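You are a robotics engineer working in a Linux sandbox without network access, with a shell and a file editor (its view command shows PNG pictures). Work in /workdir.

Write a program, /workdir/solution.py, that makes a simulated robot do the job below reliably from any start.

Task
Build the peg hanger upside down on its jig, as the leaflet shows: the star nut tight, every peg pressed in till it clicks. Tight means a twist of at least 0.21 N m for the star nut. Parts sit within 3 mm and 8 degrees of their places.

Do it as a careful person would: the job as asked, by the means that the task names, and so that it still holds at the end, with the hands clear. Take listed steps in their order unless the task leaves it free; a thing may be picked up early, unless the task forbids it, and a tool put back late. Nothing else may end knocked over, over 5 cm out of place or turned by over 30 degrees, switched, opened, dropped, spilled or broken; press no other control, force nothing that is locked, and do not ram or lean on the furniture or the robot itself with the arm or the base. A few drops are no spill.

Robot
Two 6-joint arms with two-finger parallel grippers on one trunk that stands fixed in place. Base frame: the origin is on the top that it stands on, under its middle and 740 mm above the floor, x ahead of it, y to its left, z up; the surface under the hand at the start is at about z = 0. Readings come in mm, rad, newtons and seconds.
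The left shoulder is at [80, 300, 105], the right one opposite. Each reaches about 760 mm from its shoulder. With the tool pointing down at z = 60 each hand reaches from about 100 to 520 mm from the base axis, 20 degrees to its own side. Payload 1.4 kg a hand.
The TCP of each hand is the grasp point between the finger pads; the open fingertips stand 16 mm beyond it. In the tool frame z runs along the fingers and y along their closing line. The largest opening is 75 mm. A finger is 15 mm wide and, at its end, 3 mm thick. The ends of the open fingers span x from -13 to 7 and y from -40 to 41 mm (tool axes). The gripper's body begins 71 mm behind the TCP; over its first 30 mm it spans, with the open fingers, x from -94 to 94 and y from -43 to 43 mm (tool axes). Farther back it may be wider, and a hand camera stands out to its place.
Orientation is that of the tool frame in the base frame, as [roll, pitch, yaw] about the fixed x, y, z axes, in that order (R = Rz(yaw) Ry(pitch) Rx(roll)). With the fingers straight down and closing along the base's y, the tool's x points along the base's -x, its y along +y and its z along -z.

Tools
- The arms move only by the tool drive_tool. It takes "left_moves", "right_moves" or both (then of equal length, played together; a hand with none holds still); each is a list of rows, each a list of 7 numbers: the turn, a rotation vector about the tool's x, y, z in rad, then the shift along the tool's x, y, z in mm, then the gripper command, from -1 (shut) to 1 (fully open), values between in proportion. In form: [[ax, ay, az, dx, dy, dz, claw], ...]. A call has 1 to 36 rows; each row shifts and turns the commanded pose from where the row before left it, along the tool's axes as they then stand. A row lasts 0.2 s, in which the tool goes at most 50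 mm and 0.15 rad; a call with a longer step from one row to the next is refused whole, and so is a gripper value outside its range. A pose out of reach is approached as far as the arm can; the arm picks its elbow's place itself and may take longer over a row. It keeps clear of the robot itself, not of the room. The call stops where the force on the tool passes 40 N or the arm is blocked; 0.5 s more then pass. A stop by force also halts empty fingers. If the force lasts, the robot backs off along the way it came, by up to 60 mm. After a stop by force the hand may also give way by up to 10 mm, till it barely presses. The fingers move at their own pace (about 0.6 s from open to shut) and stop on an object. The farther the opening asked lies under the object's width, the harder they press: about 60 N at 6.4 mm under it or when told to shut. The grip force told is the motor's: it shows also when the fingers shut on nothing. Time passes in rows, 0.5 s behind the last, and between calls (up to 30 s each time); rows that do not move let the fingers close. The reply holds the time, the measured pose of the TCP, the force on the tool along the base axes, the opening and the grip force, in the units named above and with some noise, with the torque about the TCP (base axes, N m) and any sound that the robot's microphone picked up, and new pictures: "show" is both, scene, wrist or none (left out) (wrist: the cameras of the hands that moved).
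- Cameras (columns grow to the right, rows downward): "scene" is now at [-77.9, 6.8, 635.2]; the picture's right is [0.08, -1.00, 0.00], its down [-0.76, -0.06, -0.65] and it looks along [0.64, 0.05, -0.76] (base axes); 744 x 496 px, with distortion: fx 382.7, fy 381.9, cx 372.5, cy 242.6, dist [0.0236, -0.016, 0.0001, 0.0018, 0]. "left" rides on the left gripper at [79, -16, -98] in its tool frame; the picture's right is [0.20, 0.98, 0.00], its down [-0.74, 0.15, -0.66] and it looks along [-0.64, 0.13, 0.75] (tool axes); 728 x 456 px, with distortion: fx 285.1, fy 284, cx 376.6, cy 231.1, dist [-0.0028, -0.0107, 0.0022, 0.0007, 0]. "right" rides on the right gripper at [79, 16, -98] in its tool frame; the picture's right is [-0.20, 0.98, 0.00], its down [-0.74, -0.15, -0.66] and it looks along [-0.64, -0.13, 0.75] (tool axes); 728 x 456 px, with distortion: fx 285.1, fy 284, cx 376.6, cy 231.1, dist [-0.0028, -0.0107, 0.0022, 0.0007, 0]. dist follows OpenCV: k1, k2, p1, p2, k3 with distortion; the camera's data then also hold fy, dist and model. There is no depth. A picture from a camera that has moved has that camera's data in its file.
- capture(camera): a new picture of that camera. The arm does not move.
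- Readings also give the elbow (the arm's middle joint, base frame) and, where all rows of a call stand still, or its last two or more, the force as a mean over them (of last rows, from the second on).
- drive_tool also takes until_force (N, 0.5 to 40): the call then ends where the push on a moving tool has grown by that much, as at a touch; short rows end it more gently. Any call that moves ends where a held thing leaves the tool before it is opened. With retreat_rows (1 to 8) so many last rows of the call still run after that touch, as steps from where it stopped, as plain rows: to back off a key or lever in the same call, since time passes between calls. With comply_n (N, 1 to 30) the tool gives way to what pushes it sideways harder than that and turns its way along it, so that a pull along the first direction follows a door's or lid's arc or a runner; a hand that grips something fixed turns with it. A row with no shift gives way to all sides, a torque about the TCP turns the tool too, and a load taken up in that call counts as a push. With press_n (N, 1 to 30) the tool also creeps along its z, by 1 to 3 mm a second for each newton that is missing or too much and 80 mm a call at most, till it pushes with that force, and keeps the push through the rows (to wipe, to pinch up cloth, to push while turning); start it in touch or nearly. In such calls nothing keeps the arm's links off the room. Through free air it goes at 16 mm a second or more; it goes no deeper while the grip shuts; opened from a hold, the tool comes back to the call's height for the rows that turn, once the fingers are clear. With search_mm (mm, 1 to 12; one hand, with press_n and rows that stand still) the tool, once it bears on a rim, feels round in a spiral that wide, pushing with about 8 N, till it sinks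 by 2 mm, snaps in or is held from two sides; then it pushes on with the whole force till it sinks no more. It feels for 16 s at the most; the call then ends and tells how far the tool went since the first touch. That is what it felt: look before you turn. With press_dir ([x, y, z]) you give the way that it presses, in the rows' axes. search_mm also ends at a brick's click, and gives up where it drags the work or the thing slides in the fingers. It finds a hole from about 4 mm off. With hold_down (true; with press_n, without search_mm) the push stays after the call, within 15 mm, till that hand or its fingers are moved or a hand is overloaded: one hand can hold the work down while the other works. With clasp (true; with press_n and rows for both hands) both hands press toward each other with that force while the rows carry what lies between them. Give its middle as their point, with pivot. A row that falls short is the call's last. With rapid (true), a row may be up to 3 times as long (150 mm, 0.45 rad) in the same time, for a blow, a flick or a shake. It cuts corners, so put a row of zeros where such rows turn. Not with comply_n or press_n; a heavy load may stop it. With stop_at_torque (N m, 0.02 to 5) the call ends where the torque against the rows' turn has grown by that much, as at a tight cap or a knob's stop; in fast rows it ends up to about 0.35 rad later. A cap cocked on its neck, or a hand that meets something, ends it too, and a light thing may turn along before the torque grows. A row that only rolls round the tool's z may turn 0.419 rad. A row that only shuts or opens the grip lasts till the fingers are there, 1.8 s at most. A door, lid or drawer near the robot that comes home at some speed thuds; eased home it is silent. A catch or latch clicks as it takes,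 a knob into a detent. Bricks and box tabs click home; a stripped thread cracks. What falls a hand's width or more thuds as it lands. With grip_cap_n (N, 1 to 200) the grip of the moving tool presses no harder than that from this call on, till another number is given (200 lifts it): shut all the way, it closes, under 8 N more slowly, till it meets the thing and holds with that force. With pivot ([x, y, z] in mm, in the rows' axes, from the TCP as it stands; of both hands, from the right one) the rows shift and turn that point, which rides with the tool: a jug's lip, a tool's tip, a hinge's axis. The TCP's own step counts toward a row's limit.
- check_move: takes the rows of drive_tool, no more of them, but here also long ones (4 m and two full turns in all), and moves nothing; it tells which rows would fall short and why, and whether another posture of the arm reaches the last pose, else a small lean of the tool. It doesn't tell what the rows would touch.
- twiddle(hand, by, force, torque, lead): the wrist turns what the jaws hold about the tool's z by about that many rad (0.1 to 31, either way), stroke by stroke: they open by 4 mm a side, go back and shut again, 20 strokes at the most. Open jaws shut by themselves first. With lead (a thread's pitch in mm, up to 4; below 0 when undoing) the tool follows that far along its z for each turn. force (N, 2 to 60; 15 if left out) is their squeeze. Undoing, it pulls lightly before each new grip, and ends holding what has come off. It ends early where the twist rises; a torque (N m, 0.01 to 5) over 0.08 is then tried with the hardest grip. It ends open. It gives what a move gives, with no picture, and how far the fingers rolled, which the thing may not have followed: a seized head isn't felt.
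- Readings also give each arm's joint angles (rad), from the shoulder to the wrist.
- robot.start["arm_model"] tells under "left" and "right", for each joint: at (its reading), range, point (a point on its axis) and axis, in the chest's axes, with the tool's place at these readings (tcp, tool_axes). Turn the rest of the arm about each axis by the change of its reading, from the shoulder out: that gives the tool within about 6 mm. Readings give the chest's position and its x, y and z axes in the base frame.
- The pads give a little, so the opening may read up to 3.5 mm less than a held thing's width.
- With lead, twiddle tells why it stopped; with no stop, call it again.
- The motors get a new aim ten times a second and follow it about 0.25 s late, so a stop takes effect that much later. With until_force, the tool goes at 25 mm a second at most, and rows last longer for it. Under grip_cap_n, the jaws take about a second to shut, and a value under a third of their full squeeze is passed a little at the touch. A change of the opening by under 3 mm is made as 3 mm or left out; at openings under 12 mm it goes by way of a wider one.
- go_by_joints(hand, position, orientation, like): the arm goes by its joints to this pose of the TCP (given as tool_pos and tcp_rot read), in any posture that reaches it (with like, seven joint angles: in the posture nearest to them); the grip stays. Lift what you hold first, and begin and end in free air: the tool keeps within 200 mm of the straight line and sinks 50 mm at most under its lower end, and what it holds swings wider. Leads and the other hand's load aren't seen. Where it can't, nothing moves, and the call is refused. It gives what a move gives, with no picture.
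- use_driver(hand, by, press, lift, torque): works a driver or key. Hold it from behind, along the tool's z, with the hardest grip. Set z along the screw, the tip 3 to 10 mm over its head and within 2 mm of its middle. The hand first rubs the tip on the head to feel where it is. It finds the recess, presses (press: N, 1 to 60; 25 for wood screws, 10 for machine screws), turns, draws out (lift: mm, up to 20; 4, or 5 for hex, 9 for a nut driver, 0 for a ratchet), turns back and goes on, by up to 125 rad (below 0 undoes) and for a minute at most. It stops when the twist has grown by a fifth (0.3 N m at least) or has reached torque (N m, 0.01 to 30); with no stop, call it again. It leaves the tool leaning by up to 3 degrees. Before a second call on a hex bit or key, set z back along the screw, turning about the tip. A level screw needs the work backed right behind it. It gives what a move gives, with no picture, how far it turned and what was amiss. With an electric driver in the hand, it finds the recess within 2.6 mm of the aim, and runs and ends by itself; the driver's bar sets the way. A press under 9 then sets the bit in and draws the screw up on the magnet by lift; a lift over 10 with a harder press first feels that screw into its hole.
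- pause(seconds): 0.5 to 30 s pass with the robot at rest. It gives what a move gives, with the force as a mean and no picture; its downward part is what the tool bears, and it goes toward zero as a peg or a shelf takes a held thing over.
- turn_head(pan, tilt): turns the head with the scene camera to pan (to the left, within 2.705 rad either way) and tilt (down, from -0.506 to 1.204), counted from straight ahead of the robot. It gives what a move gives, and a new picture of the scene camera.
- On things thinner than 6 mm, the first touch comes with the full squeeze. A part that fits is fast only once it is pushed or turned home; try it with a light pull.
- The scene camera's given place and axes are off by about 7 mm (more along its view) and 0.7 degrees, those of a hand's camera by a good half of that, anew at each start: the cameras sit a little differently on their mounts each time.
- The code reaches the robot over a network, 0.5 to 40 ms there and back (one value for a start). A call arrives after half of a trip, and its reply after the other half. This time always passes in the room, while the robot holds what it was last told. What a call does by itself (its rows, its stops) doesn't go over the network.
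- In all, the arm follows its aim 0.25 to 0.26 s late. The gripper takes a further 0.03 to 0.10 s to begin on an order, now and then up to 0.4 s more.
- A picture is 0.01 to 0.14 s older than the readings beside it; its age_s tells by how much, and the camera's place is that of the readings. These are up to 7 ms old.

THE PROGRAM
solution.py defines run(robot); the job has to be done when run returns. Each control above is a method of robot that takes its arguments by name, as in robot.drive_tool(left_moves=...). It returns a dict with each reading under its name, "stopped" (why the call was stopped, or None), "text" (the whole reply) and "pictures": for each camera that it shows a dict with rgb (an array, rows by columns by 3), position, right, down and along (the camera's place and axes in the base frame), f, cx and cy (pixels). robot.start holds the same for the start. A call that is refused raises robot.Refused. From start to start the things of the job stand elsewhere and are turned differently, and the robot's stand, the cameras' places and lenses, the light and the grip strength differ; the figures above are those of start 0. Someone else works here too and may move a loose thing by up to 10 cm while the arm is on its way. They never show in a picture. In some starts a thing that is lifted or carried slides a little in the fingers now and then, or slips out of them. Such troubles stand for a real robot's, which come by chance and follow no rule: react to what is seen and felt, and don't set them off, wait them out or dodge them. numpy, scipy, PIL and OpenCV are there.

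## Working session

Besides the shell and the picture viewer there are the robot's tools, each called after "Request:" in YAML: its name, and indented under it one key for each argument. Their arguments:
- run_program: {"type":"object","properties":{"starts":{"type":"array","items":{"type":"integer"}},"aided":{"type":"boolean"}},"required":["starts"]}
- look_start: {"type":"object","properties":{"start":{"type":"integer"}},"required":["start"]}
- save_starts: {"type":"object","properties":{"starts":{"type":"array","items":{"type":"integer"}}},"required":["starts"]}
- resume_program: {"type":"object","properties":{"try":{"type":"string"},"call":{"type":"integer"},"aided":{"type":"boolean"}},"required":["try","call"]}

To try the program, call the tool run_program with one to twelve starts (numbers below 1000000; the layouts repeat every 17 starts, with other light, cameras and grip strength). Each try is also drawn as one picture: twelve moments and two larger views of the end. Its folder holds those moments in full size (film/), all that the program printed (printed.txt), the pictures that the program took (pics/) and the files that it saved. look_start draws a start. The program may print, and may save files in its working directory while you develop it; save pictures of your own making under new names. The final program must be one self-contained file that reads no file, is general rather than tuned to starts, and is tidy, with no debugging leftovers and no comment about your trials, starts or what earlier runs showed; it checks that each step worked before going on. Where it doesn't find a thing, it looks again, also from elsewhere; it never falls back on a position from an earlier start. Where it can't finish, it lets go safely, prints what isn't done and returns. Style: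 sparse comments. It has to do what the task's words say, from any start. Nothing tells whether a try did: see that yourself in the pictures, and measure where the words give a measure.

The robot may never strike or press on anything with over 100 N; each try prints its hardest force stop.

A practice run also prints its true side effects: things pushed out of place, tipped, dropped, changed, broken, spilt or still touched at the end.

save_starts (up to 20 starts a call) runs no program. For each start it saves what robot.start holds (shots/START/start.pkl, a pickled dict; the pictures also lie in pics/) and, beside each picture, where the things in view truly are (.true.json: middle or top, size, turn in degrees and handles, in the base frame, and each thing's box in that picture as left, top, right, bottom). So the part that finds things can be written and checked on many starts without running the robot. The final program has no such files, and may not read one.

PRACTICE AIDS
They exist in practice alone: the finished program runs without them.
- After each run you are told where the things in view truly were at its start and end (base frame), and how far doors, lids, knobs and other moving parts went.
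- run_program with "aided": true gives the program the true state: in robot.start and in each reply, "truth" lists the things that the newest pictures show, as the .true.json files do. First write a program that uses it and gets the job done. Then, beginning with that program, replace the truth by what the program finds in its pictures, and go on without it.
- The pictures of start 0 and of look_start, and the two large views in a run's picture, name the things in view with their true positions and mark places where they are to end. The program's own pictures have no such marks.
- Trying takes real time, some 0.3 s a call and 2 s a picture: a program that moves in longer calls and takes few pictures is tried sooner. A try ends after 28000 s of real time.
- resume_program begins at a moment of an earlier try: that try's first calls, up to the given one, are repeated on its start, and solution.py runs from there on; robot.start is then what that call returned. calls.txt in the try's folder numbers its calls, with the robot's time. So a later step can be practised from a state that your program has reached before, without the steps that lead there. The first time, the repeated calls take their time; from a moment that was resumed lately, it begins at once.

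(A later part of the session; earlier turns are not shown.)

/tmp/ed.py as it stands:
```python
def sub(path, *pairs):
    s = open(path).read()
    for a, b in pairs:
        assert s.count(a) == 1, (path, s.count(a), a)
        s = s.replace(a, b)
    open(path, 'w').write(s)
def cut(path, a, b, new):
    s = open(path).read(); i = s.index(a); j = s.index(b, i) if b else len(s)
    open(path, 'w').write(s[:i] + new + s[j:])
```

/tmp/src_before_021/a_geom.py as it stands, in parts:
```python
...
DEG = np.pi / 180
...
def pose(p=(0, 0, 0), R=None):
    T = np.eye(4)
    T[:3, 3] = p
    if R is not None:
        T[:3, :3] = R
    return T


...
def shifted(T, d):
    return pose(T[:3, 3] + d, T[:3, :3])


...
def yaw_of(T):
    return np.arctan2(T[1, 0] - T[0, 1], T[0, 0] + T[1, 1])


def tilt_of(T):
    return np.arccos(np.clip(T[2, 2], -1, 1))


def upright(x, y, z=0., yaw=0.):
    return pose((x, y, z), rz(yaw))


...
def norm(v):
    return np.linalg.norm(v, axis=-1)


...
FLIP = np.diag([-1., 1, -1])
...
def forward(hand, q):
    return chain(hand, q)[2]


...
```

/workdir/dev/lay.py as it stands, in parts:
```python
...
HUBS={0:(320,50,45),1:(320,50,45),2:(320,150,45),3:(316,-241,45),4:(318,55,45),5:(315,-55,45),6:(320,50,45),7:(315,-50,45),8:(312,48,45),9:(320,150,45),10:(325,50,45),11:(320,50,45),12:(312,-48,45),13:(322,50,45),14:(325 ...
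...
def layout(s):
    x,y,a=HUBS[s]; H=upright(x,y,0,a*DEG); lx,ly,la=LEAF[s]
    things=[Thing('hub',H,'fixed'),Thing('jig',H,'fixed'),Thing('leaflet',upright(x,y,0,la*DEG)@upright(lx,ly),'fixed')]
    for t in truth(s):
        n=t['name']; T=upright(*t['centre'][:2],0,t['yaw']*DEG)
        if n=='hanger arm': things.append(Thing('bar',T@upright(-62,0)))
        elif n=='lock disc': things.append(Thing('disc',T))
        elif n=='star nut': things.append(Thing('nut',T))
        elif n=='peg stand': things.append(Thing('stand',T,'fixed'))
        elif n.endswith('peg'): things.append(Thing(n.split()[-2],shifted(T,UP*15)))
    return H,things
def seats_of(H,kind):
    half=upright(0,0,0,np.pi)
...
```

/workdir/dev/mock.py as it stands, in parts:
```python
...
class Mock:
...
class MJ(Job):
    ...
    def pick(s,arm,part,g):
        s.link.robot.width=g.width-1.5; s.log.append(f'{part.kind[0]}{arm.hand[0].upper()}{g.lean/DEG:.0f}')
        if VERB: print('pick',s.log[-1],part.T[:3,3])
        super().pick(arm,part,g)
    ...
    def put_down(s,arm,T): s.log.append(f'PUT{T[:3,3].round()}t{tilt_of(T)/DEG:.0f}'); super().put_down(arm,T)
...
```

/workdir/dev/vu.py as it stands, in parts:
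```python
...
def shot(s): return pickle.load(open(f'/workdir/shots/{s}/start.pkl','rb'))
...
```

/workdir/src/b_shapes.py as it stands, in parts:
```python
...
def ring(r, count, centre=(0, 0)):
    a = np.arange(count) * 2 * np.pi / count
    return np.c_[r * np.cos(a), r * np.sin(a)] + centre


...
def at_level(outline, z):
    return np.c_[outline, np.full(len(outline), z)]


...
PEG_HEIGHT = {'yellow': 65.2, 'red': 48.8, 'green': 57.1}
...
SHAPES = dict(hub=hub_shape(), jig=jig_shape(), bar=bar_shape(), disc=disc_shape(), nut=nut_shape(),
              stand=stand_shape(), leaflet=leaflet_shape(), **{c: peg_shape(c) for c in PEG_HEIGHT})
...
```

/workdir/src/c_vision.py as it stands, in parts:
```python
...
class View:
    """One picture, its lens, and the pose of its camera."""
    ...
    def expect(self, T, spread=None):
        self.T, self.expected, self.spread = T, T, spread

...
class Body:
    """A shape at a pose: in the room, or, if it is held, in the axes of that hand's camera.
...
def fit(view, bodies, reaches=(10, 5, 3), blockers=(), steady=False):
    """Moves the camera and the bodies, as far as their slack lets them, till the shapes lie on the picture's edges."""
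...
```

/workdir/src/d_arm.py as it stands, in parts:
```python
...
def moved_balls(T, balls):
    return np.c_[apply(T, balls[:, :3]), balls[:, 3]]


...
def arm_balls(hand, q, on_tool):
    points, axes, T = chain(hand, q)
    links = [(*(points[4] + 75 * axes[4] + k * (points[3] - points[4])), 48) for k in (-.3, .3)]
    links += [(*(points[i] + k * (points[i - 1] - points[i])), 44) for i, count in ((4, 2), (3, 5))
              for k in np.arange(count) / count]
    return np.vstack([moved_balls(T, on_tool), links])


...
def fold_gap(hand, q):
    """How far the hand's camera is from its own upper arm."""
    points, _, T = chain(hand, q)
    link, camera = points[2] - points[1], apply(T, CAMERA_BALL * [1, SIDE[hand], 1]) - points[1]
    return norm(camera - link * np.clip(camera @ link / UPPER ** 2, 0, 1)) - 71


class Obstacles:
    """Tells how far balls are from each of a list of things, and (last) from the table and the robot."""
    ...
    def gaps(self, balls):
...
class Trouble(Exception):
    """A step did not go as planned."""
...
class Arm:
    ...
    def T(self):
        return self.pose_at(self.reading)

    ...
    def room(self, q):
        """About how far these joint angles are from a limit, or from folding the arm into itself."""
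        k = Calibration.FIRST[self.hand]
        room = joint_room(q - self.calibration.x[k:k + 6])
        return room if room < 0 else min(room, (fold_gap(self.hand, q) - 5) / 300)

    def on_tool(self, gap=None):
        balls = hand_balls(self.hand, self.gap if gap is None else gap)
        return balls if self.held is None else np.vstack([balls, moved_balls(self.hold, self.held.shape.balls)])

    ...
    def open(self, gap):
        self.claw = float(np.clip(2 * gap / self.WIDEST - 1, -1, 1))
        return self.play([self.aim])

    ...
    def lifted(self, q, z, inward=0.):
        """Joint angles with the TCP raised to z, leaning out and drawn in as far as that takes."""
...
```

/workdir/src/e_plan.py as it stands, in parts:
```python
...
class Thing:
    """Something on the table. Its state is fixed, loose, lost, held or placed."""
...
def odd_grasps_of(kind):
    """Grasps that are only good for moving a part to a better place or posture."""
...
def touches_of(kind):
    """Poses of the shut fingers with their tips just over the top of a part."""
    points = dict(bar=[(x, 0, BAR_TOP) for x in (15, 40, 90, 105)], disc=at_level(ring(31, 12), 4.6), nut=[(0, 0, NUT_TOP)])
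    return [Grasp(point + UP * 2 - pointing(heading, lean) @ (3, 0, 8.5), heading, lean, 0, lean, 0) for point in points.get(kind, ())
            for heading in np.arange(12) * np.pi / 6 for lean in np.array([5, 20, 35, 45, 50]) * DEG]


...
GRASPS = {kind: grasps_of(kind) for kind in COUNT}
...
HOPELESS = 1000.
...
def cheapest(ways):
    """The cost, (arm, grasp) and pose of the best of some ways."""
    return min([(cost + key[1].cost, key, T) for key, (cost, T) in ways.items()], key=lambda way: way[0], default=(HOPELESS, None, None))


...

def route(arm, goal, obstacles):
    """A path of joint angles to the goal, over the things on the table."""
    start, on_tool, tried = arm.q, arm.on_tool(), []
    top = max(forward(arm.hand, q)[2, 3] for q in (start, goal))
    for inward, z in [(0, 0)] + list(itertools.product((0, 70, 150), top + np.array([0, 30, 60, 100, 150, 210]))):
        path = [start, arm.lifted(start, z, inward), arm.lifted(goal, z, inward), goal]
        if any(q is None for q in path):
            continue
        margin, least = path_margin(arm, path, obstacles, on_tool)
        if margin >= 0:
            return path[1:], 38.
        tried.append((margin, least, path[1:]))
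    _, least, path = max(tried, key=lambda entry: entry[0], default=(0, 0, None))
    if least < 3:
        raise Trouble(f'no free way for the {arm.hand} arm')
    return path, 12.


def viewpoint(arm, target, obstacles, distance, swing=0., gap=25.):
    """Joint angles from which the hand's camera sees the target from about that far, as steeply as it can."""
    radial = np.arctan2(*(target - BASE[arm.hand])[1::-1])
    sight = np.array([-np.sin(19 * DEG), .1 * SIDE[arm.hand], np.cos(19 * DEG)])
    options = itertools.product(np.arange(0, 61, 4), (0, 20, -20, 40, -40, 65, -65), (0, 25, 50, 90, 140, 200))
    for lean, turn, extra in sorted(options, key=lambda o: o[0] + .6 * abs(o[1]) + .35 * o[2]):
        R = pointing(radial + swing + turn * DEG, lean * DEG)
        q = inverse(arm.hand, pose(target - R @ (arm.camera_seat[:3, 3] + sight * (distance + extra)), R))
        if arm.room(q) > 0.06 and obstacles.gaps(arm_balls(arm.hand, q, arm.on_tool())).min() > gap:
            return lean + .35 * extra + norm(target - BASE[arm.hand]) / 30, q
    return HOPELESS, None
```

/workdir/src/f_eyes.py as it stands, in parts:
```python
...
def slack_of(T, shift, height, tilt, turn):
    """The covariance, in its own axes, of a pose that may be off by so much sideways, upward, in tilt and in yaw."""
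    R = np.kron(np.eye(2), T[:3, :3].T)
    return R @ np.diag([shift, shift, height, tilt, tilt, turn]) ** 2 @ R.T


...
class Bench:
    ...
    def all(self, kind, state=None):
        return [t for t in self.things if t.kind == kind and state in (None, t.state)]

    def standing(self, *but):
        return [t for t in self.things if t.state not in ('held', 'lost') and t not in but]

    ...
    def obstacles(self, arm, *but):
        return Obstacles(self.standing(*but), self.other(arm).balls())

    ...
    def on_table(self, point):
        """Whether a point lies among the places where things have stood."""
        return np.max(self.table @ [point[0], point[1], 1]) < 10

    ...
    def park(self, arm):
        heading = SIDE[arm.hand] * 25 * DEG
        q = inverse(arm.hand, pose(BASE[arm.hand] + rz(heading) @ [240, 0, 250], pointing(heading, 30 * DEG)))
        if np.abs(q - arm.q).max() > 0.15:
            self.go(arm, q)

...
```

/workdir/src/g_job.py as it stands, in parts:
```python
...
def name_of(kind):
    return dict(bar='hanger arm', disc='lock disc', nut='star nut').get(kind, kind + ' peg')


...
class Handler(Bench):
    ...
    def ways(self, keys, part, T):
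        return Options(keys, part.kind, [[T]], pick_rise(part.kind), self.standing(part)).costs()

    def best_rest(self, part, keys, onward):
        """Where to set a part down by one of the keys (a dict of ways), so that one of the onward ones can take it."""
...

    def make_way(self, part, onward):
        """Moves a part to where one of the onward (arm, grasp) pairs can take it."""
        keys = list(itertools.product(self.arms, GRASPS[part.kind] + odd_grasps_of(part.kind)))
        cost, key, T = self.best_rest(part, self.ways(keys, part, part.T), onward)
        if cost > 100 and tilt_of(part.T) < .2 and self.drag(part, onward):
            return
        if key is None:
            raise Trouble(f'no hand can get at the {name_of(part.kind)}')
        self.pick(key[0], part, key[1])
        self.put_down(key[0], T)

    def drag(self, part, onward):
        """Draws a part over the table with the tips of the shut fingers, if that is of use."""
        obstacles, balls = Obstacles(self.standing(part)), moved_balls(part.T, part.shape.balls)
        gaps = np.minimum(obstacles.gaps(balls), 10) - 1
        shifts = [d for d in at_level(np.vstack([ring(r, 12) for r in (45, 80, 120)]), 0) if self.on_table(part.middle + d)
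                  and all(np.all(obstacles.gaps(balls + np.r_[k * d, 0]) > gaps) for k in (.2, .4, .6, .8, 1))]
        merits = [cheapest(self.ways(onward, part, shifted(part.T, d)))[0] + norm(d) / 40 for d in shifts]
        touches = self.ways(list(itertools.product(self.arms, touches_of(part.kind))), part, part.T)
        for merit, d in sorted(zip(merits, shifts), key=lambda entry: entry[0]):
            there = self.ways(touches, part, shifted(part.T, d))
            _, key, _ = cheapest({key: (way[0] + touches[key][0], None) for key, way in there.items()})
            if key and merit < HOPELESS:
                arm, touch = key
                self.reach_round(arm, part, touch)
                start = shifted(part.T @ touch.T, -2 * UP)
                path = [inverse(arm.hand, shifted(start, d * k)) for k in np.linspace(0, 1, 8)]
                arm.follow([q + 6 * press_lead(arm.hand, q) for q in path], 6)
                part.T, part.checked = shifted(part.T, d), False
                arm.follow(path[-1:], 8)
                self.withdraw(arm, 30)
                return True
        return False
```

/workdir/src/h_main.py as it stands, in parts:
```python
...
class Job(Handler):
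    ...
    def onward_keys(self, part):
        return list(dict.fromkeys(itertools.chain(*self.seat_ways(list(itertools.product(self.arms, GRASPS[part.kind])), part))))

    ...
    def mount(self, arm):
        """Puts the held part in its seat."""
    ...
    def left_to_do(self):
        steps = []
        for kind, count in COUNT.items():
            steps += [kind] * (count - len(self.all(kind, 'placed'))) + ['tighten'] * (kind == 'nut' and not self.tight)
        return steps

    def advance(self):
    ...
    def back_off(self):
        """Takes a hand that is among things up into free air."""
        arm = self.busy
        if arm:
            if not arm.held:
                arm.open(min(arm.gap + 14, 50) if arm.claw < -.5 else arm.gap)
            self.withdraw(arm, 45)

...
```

View /tmp/l.png

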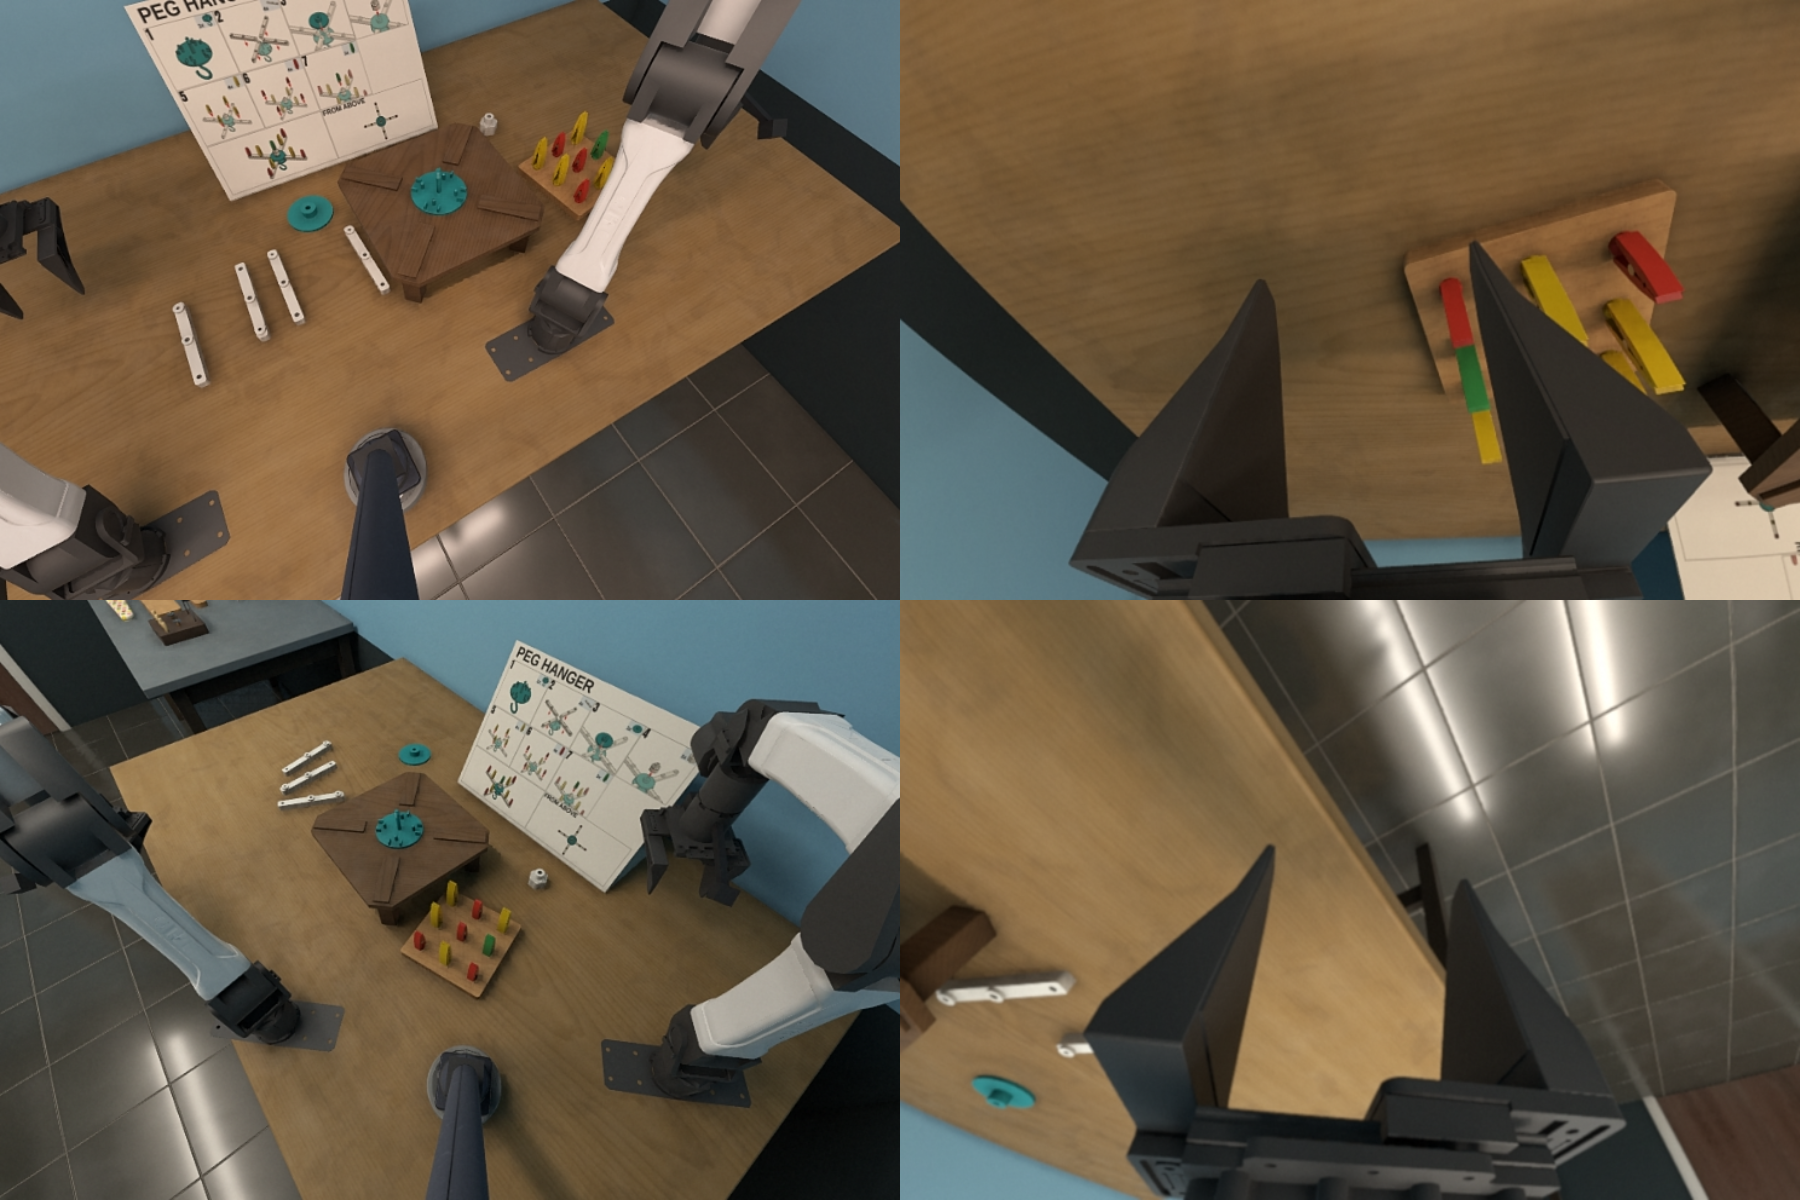

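```bash
cd /workdir && export OMP_NUM_THREADS=1; python - <<'EOF'
exec(open('/workdir/dev/lay.py').read())
sub=None
for s in range(17):
    H,things=layout(s); v=View(shot(s)['pictures']['scene']); v.expect(v.T,np.diag([10,10,14,.015,.015,.015])**2)
    known=[Body(t.shape,t.T) for t in things if t.kind in('bar','disc','nut','stand','yellow','red','green')]
    bl=[Body(SHAPES['jig'],H)]
    fit(v,known,(12,8,5,3),bl)
    out=[]
    for k in ('hub','jig'):
        b=Body(SHAPES[k],H,slack_of(H,15,.1,.001,.05)); fit(v,[b],(10,6,4,3),steady=True); out.append((b.T[:2,3].round(1).tolist(),round(yaw_of(b.T)/DEG,1),round(b.support,2)))
    print(s,HUBS[s],out,np.mean([b.support for b in known]).round(2))
EOF
```

```text
0 (320, 50, 45) [([319.3, 49.9], np.float64(45.0), np.float64(0.73)), ([319.5, 49.9], np.float64(45.0), np.float64(0.73))] 0.67
1 (320, 50, 45) [([319.3, 50.0], np.float64(45.0), np.float64(0.72)), ([319.7, 50.2], np.float64(45.1), np.float64(0.68))] 0.67
2 (320, 150, 45) [([319.1, 149.5], np.float64(45.3), np.float64(0.71)), ([319.4, 149.9], np.float64(45.0), np.float64(0.74))] 0.68
3 (316, -241, 45) [([318.9, -250.1], np.float64(45.6), np.float64(0.72)), ([319.1, -249.7], np.float64(45.2), np.float64(0.7))] 0.63
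4 (318, 55, 45) [([319.2, 49.4], np.float64(45.3), np.float64(0.68)), ([319.6, 49.8], np.float64(45.0), np.float64(0.67))] 0.67
5 (315, -55, 45) [([318.6, -50.0], np.float64(45.1), np.float64(0.69)), ([319.2, -50.0], np.float64(45.0), np.float64(0.67))] 0.67
6 (320, 50, 45) [([319.3, 49.9], np.float64(44.8), np.float64(0.7)), ([319.6, 50.1], np.float64(45.0), np.float64(0.72))] 0.68
7 (315, -50, 45) [([319.1, -50.2], np.float64(45.2), np.float64(0.71)), ([319.2, -50.0], np.float64(45.1), np.float64(0.7))] 0.75
8 (312, 48, 45) [([319.2, 50.3], np.float64(45.6), np.float64(0.68)), ([319.5, 50.7], np.float64(44.9), np.float64(0.71))] 0.64
9 (320, 150, 45) [([319.2, 149.6], np.float64(44.7), np.float64(0.7)), ([319.4, 149.8], np.float64(45.0), np.float64(0.71))] 0.73
10 (325, 50, 45) [([319.4, 49.6], np.float64(44.9), np.float64(0.69)), ([319.5, 49.9], np.float64(45.0), np.float64(0.72))] 0.71
11 (320, 50, 45) [([318.9, 49.7], np.float64(45.2), np.float64(0.67)), ([319.2, 49.9], np.float64(45.1), np.float64(0.71))] 0.75
12 (312, -48, 45) [([318.4, -49.8], np.float64(44.8), np.float64(0.71)), ([318.9, -49.6], np.float64(45.1), np.float64(0.71))] 0.72
13 (322, 50, 45) [([319.4, 49.7], np.float64(44.9), np.float64(0.7)), ([319.7, 49.8], np.float64(45.0), np.float64(0.72))] 0.74
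14 (325, 50, 45) [([318.9, 50.3], np.float64(45.3), np.float64(0.72)), ([319.0, 50.3], np.float64(45.0), np.float64(0.72))] 0.64
15 (332, 92, 0) [([331.9, 91.7], np.float64(0.5), np.float64(0.72)), ([331.9, 92.2], np.float64(0.1), np.float64(0.74))] 0.71
16 (397, 163, 0) [([401.3, 162.0], np.float64(0.2), np.float64(0.71)), ([402.3, 162.9], np.float64(0.2), np.float64(0.74))] 0.66
```

```bash
cd /workdir && cat > /tmp/e1.py <<'EOF'
exec(open('/tmp/ed.py').read())
cut('dev/lay.py','HUBS=','LEAF=',"HUBS={s:(320,y,45) for s,y in enumerate((50,50,150,-250,50,-50,50,-50,50,150,50,50,-50,50,50))}; HUBS.update({15:(332,92,0),16:(402,163,0)})\n")
sub('dev/lay.py',("    return H,things\n","""    if not any(t.kind=='stand' for t in things):
        P=[t for t in things if t.kind in PEG_HEIGHT]; things.append(Thing('stand',upright(*np.mean([t.T[:2,3] for t in P],0),0,yaw_of(P[0].T)),'fixed'))
    return H,things
"""))
sub('src/e_plan.py',("""heading, lean, 0, lean, 0) for point in points.get(kind, ())
            for heading in np.arange(12) * np.pi / 6 for lean in np.array([5, 20, 35, 45, 50]) * DEG]""",
"""heading, lean, 0, abs(lean), 0) for point in points.get(kind, ())
            for heading in np.arange(12) * np.pi / 6 for lean in np.array([-20, -10, 5, 20, 35, 45, 50]) * DEG]"""))
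EOF
python /tmp/e1.py
export OMP_NUM_THREADS=1 OPENBLAS_NUM_THREADS=1; (timeout 500 python dev/mock.py 15 > /tmp/m1.txt 2>&1 &  timeout 500 python dev/mock.py 3 16 > /tmp/m2.txt 2>&1; wait); uniq -c /tmp/m1.txt; uniq -c /tmp/m2.txt
```

```text
     16 Trying again: no free way for the left arm
      2 While clearing up: no free way for the left arm
      1 Not done: red peg, red peg, red peg, red peg, green peg
      1 15 0 bL15 bL40 bL15 DRAGTrue[39. 22.] bL-10 dL45 nR25 yL20 yL15 yR50 yR20 rL15 PUT[ 115. -112.   15.]t0 PUT[ 115. -112.   15.]t0 PUT[ 115. -112.   15.]t0 PUT[ 115. -112.   15.]t0 PUT[ 115. -112.   15.]t0 PUT[ 115. -112.   15.]t0 PUT[ 115. -112.   15.]t0 PUT[ 115. -112.   15.]t0 PUT[ 115. -112.   15.]t0 PUT[ 115. -112.   15.]t0 PUT[ 115. -112.   15.]t0 PUT[ 115. -112.   15.]t0 PUT[ 115. -112.   15.]t0 PUT[ 115. -112.   15.]t0 calls 486 rows 2009 looks 94 cpu 56
      1 The peg hanger is built.
      1 3 0 bR30 bR10 bR10 DRAGTrue[ 0. 45.] bR5 dR15 nR15 yR15 yR15 yR15 yR20 rR15 rR20 rR20 rR15 gR20 calls 589 rows 2187 looks 117 cpu 20
     17 Trying again: no hand can get at the hanger arm
      1 Not done: hanger arm, lock disc, star nut, tightening the star nut, yellow peg, yellow peg, yellow peg, yellow peg, red peg, red peg, red peg, red peg, green peg
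      1 16 0 bL15 bL45 bL-20 DRAGFalse[0. 0.] DRAGFalse[0. 0.] DRAGFalse[0. 0.] DRAGFalse[0. 0.] DRAGFalse[0. 0.] DRAGFalse[0. 0.] DRAGFalse[0. 0.] DRAGFalse[0. 0.] DRAGFalse[0. 0.] DRAGFalse[0. 0.] DRAGFalse[0. 0.] DRAGFalse[0. 0.] DRAGFalse[0. 0.] DRAGFalse[0. 0.] DRAGFalse[0. 0.] DRAGFalse[0. 0.] DRAGFalse[0. 0.] calls 70 rows 265 looks 20 cpu 14
```

```bash
cd /workdir && export OMP_NUM_THREADS=1; cat > /tmp/d.py <<'EOF'
__name__='x'
exec(open('/workdir/dev/mock.py').read())
VERB=1
def upto(n,jit=0):
    r=Mock(n); job=MJ(r); job.s=n; job.jit=jit
    try:
        while job.left_to_do(): job.back_off(); job.advance()
    except Trouble as t: print('TROUBLE',t)
    return job
def brief(c):
    d={}
    for (arm,g),(cost,T) in c.items(): d.setdefault((arm.hand[0],round(yaw_of(pose(R=g.T[:3,:3]@FLIP))/DEG),round(g.T[0,3]/5)*5),set()).add(round(g.lean/DEG))
    return {k:(min(v),max(v)) for k,v in d.items()}
EOF
python - <<'EOF'
exec(open('/tmp/d.py').read())
job=upto(15); arm=job.arms[0]
print(arm.q,arm.T[:3,3],fold_gap('left',arm.q),[(t.kind,g.round()) for t,g in zip(job.standing()+[job.things[0]],job.obstacles(arm).gaps(arm_balls('left',arm.q,arm.on_tool())))][-8:], job.arms[1].T[:3,3])
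print(Obstacles(job.standing()).gaps(arm_balls('left',arm.q,arm.on_tool()))[-1])
job=upto(16); bar=job.all('bar','loose')[0]; print(bar.T)
print(brief(job.ways(list(itertools.product(job.arms,GRASPS['bar']+odd_grasps_of('bar'))),bar,bar.T)))
print(brief(job.ways(list(itertools.product(job.arms,touches_of('bar'))),bar,bar.T)))
print(brief({k:(0,0) for k in job.onward_keys(bar)}))
EOF
```

```text
pick bL15 [478.4  234.07   0.  ]
pick bL40 [680.6  237.93   0.  ]
pick bL15 [514.82 280.02   0.  ]
pick bL-10 [367.79 332.52   0.  ]
pick dL45 [674. 125.   0.]
pick nR25 [ 257. -214.    0.]
pick yL20 [125. -61.  15.]
pick yL15 [187. -20.  15.]
pick yR50 [238. -31.  15.]
pick yR20 [ 217. -133.   15.]
pick rL15 [ 115. -112.   15.]
TROUBLE no free way for the left arm
[-1.45  0.54 -0.3  -0.33  0.25  1.22] [ 112.54 -111.48   85.06] 238.79530873188315 [('yellow', np.float64(167.0)), ('red', np.float64(53.0)), ('yellow', np.float64(171.0)), ('red', np.float64(90.0)), ('nut', np.float64(217.0)), ('green', np.float64(35.0)), ('stand', np.float64(35.0)), ('hub', np.float64(15.0))] [ 277.51 -401.43  250.  ]
14.62736001878784
pick bL15 [520.79 460.26   0.  ]
pick bL45 [665.49 393.15   0.  ]
pick bL-20 [457.77 358.49   0.  ]
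TROUBLE no hand can get at the hanger arm
[[  0.85   0.53   0.   634.42]
 [ -0.53   0.85   0.   492.85]
 [  0.     0.     1.     0.  ]
 [  0.     0.     0.     1.  ]]
{}
{('l', 0, 5): (50, 50), ('l', 30, 5): (45, 50), ('l', 60, 10): (45, 50), ('l', 90, 15): (45, 50), ('l', 30, 30): (45, 50), ('l', 60, 35): (45, 50), ('l', 90, 40): (50, 50), ('l', 30, 80): (50, 50), ('l', 60, 85): (50, 50), ('l', 30, 95): (50, 50)}
{('l', 0, 35): (-20, 5), ('l', 180, 35): (0, 0), ('l', 180, 40): (5, 50), ('l', 0, 50): (-20, -10), ('l', 0, 45): (0, 5), ('l', 180, 50): (0, 35), ('l', 180, 55): (40, 50), ('l', 0, 80): (-20, 10), ('l', 180, 80): (-10, 10), ('l', 180, 85): (15, 30)}
```

```bash
cd /workdir && export OMP_NUM_THREADS=1; python - <<'EOF'
exec(open('/tmp/d.py').read())
VERB=0
job=upto(15); arm=job.arms[0]
_pm=path_margin
def path_margin(arm,path,obstacles,on_tool):
    r=_pm(arm,path,obstacles,on_tool)
    s=[a+(b-a)*k for a,b in zip(path,path[1:]) for k in np.linspace(0,1,5)]
    G=np.array([obstacles.gaps(arm_balls(arm.hand,q,on_tool)) for q in s])
    print(np.round(r,1),G.min(1).round(),G.argmin(1)); return r
try: job.park(arm)
except Trouble as t: print(t)
try: job.mount(arm)
except Trouble as t: print(t)
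EOF
```

```text
TROUBLE no free way for the left arm
[-32.  -8.] [ 15.  15.  15.  15.  15.  15.  19.  28.  88. 150. 150. 150. 150. 150. 150.] [18 18 18 18 18 18 11 15  4 18 18 18 18 18 18]
[-30.  -6.] [ 15.  13.  13.   7.  -6.  -6.  75.  66. 109. 150. 150. 150. 150. 150. 150.] [18 18 18 18 18 18 11 10 10 18 18 18 18 18 18]
[-34.7 -10.7] [ 15.  13.  13.   6. -11. -11.  79.  89. 124. 179. 179. 172. 165. 157. 150.] [18 18 18 18 18 18 18 10 10 18 18 18 18 18 18]
[-41.2 -17.2] [ 15.  13.  14.   4. -17. -17.  75. 119. 146. 185. 185. 179. 170. 160. 150.] [18 18 18 18 18 18 18 10 10 18 18 18 18 18 18]
[-48.9 -24.9] [ 15.  13.  14.   2. -25. -25.  72. 159. 179. 179. 179. 181. 180. 165. 150.] [18 18 18 18 18 18 18 10 10 18 18 18 18 18 18]
[-55.2 -31.2] [ 15.  13.  14.   3. -31. -31.  70. 176. 201. 181. 181. 183. 185. 174. 150.] [18 18 18 18 18 18 18 18 18 18 18 18 18 18 18]
[-62.9 -38.9] [ 15.  13.  13.   4. -39. -39.  69. 177. 199. 180. 180. 183. 185. 183. 150.] [18 18 18 18 18 18 18 18 18 18 18 18 18 18 18]
[-90.2 -66.2] [ 15.   5. -16. -40. -66. -66.  54.  67. 121. 141. 141. 142. 144. 146. 150.] [18 18 18 18 18 18 18 10 10 18 18 18 18 18 18]
[-94.8 -70.8] [ 15.   5. -16. -43. -71. -71.  53.  92. 136. 148. 148. 152. 151. 150. 150.] [18 18 18 18 18 18 18 10 10 18 18 18 18 18 18]
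[-97.1 -73.1] [ 15.   6. -16. -46. -73. -73.  52. 119. 155. 145. 145. 154. 159. 154. 150.] [18 18 18 18 18 18 18 10 10 18 18 18 18 18 18]
[-96.4 -72.4] [ 15.   9. -14. -47. -72. -72.  52. 146. 186. 142. 142. 152. 163. 160. 150.] [18 18 18 18 18 18 18 18 10 18 18 18 18 18 18]
[-97.2 -73.2] [ 15.  13.  -9. -46. -69. -69.  52. 146. 189. 144. 144. 153. 164. 168. 150.] [18 18 18 18 18 18 18 18 18 18 18 18 18 18 18]
[-96.9 -72.9] [ 15.  14.  -3. -44. -63. -63.  52. 146. 190. 148. 148. 157. 167. 178. 150.] [18 18 18 18 18 18 18 18 18 18 18 18 18 18 18]
no free way for the left arm
[-35.5 -11.5] [15. 15. 15. 15. 15. 15. 32. 13. 16. 34. 34. 34. 34. 34. 34.] [18 18 18 18 18 18 14 11 10  4  4  4  4  4  4]
[-35.8 -11.8] [15. 14. 13. 13.  9.  9. 48. 36. 20. 34. 34. 34. 34. 34. 34.] [18 18 18 18 18 18 18 11 10  4  4  4  4  4  4]
[-23.6   0.4] [15. 13. 13. 10.  1.  1. 44. 44. 27. 46. 46. 45. 44. 42. 34.] [18 18 18 18 18 18 18 11 10 10 10 10 10  4  4]
[-27.6  -3.6] [15. 13. 13.  8. -4. -4. 40. 56. 45. 58. 58. 52. 46. 44. 34.] [18 18 18 18 18 18 18 11 10 10 10 10 10 10  4]
[-34.7 -10.7] [ 15.  13.  13.   6. -11. -11.  36.  86.  81.  87.  87.  67.  53.  44.  34.] [18 18 18 18 18 18 18 11 10 10 10 10 10 10  4]
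[-45.2 -21.2] [ 15.  13.  15.   2. -21. -21.  31. 107. 130. 132. 132.  98.  67.  47.  34.] [18 18 18 18 18 18 18 18 10 10 10 10 10 10  4]
[-53.8 -29.8] [ 15.  13.  14.   3. -30. -30.  27. 105. 174. 193. 193. 141.  92.  53.  34.] [18 18 18 18 18 18 18 18 18 10 10 10 10 10  4]
[-76.8 -52.8] [ 15.   4. -14. -33. -53. -53.  17.  -8.  44.  66.  66.  55.  44.  37.  34.] [18 18 18 18 18 18 18 13 10  1  1  4  4  4  4]
[-84. -60.] [ 15.   4. -16. -37. -60. -60.  16.   5.  54.  83.  83.  68.  56.  44.  34.] [18 18 18 18 18 18 18 13 10 10 10 10 10  4  4]
[-90.2 -66.2] [ 15.   4. -17. -41. -66. -66.  15.  35.  64.  91.  91.  75.  59.  48.  34.] [18 18 18 18 18 18 18 13 10 10 10 10 10 10  4]
[-94.8 -70.8] [ 15.   5. -16. -43. -71. -71.  15.  77.  91. 110. 110.  85.  64.  49.  34.] [18 18 18 18 18 18 18 13 10 10 10 10 10 10  4]
[-97.1 -73.1] [ 15.   7. -15. -47. -73. -73.  15.  91. 136. 148. 148. 109.  75.  52.  34.] [18 18 18 18 18 18 18 18 10 10 10 10 10 10  4]
[-97. -73.] [ 15.  12. -10. -46. -70. -70.  16.  91. 152. 198. 198. 148.  97.  56.  34.] [18 18 18 18 18 18 18 18 18 18 18 10 10 10  4]
[-97.2 -73.2] [ 15. -14. -50. -73. -42. -42.  30.  63.  84.  65.  65.  95.  79.  52.  34.] [18 18 18 18 18 18 18 13  1 18 18  1  1  4  4]
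[-96.7 -72.7] [ 15. -14. -52. -70. -31. -31.  36.  71. 107.  81.  81. 113.  88.  58.  34.] [18 18 18 18 18 18 18 13  1 18 18  1 10 10  4]
[-97.2 -73.2] [ 15. -14. -54. -68. -23. -23.  41.  79. 127. 104. 104. 123.  90.  59.  34.] [18 18 18 18 18 18 18 13 13 18 18 10 10 10  4]
[-97.3 -73.3] [ 15. -13. -54. -65. -14. -14.  46. 102. 142. 138. 138. 129.  92.  59.  34.] [18 18 18 18 18 18 18 13 13 18 18 10 10 10  4]
[-96.9 -72.9] [ 15. -10. -52. -62.  -3.  -3.  51. 107. 151. 165. 165. 146.  99.  60.  34.] [18 18 18 18 18 18 18 18 18 18 18 10 10 10  4]
no free way for the left arm
```

```bash
cd /workdir && cat > /tmp/e1.py <<'EOF'
exec(open('/tmp/ed.py').read())
cut('src/e_plan.py','def route(','def viewpoint(','''def paths(arm, start, goal):
    """Paths of joint angles that rise, cross over and come down: the plain ones first."""
    top, dice = max(forward(arm.hand, q)[2, 3] for q in (start, goal)), np.random.default_rng(0)
    for inward, z in [(0, 0)] + list(itertools.product((0, 70, 150), top + np.array([0, 30, 60, 100, 150, 210]))):
        yield [start, arm.lifted(start, z, inward), arm.lifted(goal, z, inward), goal]
    for _ in range(120):
        z, aside = top + dice.uniform(0, 150), dice.normal(0, .2, (2, 6)) * [1, .5, .5, .5, 1, 2] * dice.uniform(0, 1, (2, 1))
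        yield [start, arm.lifted(start + aside[0], z), arm.lifted(goal + aside[1], z), goal]


def route(arm, goal, obstacles):
    """A path of joint angles to the goal, over the things on the table, and the step in which to follow it."""
    on_tool, tried = arm.on_tool(), []
    for path in paths(arm, arm.q, goal):
        if all(q is not None and arm.room(q) > .01 for q in path[1:-1]):
            margin, least = path_margin(arm, path, obstacles, on_tool)
            if margin >= 0:
                return path[1:], 38.
            tried.append((margin, least, path[1:]))
    _, least, path = max(tried, key=lambda entry: entry[0], default=(0, 0, None))
    if least < 3:
        raise Trouble(f'no free way for the {arm.hand} arm')
    return path, 12.


''')
cut('src/g_job.py','    def make_way(','        touches = self.ways','''    def all_keys(self, part):
        return list(itertools.product(self.arms, GRASPS[part.kind] + odd_grasps_of(part.kind)))

    def make_way(self, part, onward):
        """Moves a part to where one of the onward (arm, grasp) pairs can take it."""
        cost, key, T = self.best_rest(part, self.ways(self.all_keys(part), part, part.T), onward)
        if cost > 100 and tilt_of(part.T) < .2 and self.drag(part, onward):
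            return
        if key is None:
            raise Trouble(f'no hand can get at the {name_of(part.kind)}')
        self.pick(key[0], part, key[1])
        self.put_down(key[0], T)

    def drag(self, part, onward):
        """Draws a part over the table with the tips of the shut fingers, if that is of use."""
        def merit(T):
            return min(cheapest(self.ways(onward, part, T))[0], 20 + cheapest(self.ways(self.all_keys(part), part, T))[0])
        obstacles, balls = Obstacles(self.standing(part)), moved_balls(part.T, part.shape.balls)
        gaps = np.minimum(obstacles.gaps(balls), 10) - 1
        shifts = [d for d in at_level(np.vstack([ring(r, 12) for r in (45, 80, 120)]), 0) if self.on_table(part.middle + d)
                  and all(np.all(obstacles.gaps(balls + np.r_[k * d, 0]) > gaps) for k in (.2, .4, .6, .8, 1))]
        costs = [merit(shifted(part.T, d)) + norm(d) / 40 for d in shifts]
''')
sub('src/g_job.py',("for merit, d in sorted(zip(merits, shifts)","for cost, d in sorted(zip(costs, shifts)"),("if key and merit < HOPELESS:","if key and cost < HOPELESS:"))
EOF
python /tmp/e1.py
export OMP_NUM_THREADS=1 OPENBLAS_NUM_THREADS=1; (timeout 500 python dev/mock.py 15 15:1 15:2 1 2 4 5 > /tmp/m1.txt 2>&1 &  timeout 500 python dev/mock.py 16 16:1 16:2 3:1 3:2 6 7 > /tmp/m2.txt 2>&1; wait); uniq -c /tmp/m1.txt; uniq -c /tmp/m2.txt
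```

```text
      1 The peg hanger is built.
      1 15 0 bL15 bL40 bL15 DRAGTrue[39. 22.] bL-10 dL45 nR25 yL20 yL15 yR50 yR20 rL15 rL15 rL25 rR15 gL25 calls 593 rows 2358 looks 116 cpu 30
      1 The peg hanger is built.
      1 15 1 bL15 bL15 bL40 DRAGTrue[39. 22.] bL0 dL45 nR25 yL20 yR20 yL15 yR50 rL15 rR20 rL25 rL15 gL25 calls 595 rows 2378 looks 116 cpu 27
      1 The peg hanger is built.
      1 15 2 bL15 bL15 bL40 DRAGTrue[39. 22.] bL-10 dL45 nR25 yL15 yR20 yL20 yR50 rL25 rR20 rL15 rR20 gL25 calls 597 rows 2417 looks 116 cpu 27
      1 The peg hanger is built.
      1 1 0 bL5 bL10 bL10 bL15 dL20 nR20 yL30 yR15 yR25 yR20 rL20 rR15 rR20 rR25 gR25 calls 582 rows 2215 looks 114 cpu 19
      1 The peg hanger is built.
      1 2 0 bL15 bL5 bL5 bL10 dL15 nR35 yL15 yL20 yL15 yR30 rL15 rL20 rL20 rR45 gL20 calls 583 rows 2231 looks 115 cpu 21
     17 Trying again: the star nut does not get tight
      1 Not done: tightening the star nut, yellow peg, yellow peg, yellow peg, yellow peg, red peg, red peg, red peg, red peg, green peg
      1 4 0 bL5 bL5 bL10 bL15 dL15 nR20 calls 2566 rows 3917 looks 259 cpu 18
     17 Trying again: the star nut does not get tight
      1 Not done: tightening the star nut, yellow peg, yellow peg, yellow peg, yellow peg, red peg, red peg, red peg, red peg, green peg
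      1 5 0 bL40 bR15 bL10 bL25 dL25 nR15 calls 2565 rows 3953 looks 258 cpu 18
      1 The peg hanger is built.
      1 16 0 bL15 bL45 bL-20 DRAGTrue[-39. -22.] bL45 PUT[112. -45.   0.]t0 bL5 DRAGTrue[-39.  22.] dL45 nL20 yL20 yL15 yR50 yL20 rL30 rL20 rL15 rL25 gL20 calls 624 rows 2468 looks 126 cpu 30
      1 The peg hanger is built.
      1 16 1 bL-20 bL15 bL45 DRAGTrue[-39. -22.] bL45 PUT[112. -45.   0.]t0 bL5 DRAGTrue[-39.  22.] dL45 nL20 yL20 yL15 yR50 yL20 rL20 rL30 rL15 rL25 gL25 calls 624 rows 2473 looks 126 cpu 29
     17 Trying again: no hand can get at the lock disc
      1 Not done: lock disc, star nut, tightening the star nut, yellow peg, yellow peg, yellow peg, yellow peg, red peg, red peg, red peg, red peg, green peg
      1 16 2 bL-20 bL15 bL45 DRAGTrue[-39. -22.] bL45 PUT[112. -45.   0.]t0 bL5 DRAGFalse[0. 0.] DRAGFalse[0. 0.] DRAGFalse[0. 0.] DRAGFalse[0. 0.] DRAGFalse[0. 0.] DRAGFalse[0. 0.] DRAGFalse[0. 0.] DRAGFalse[0. 0.] DRAGFalse[0. 0.] DRAGFalse[0. 0.] DRAGFalse[0. 0.] DRAGFalse[0. 0.] DRAGFalse[0. 0.] DRAGFalse[0. 0.] DRAGFalse[0. 0.] DRAGFalse[0. 0.] DRAGFalse[0. 0.] calls 125 rows 580 looks 35 cpu 91
      1 The peg hanger is built.
      1 3 1 bR10 bR10 bR35 DRAGTrue[-40.  69.] bR-20 dR15 nR15 yR20 yR15 yR15 yR20 rR15 rR15 rR20 rR20 gR20 calls 589 rows 2171 looks 117 cpu 22
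      1 The peg hanger is built.
      1 3 2 bR25 bR10 bR10 DRAGTrue[ 0. 45.] bR5 dR15 nR15 yR15 yR20 yR15 yR20 rR15 rR20 rR20 rR15 gR20 calls 589 rows 2186 looks 117 cpu 22
      1 The peg hanger is built.
      1 6 0 bL5 bL15 bL10 bL-15 PUT[241. 323.   0.]t0 bL5 dL15 nR20 yR20 yR25 yR35 yR15 rL25 rR20 rR15 rR25 gR25 calls 602 rows 2334 looks 120 cpu 23
      1 The peg hanger is built.
      1 7 0 bL40 bR15 bL15 bL25 dL25 nR15 yR15 yR20 yR20 yR20 rR20 rR20 rR10 rR30 gR20 calls 582 rows 2175 looks 115 cpu 19
```

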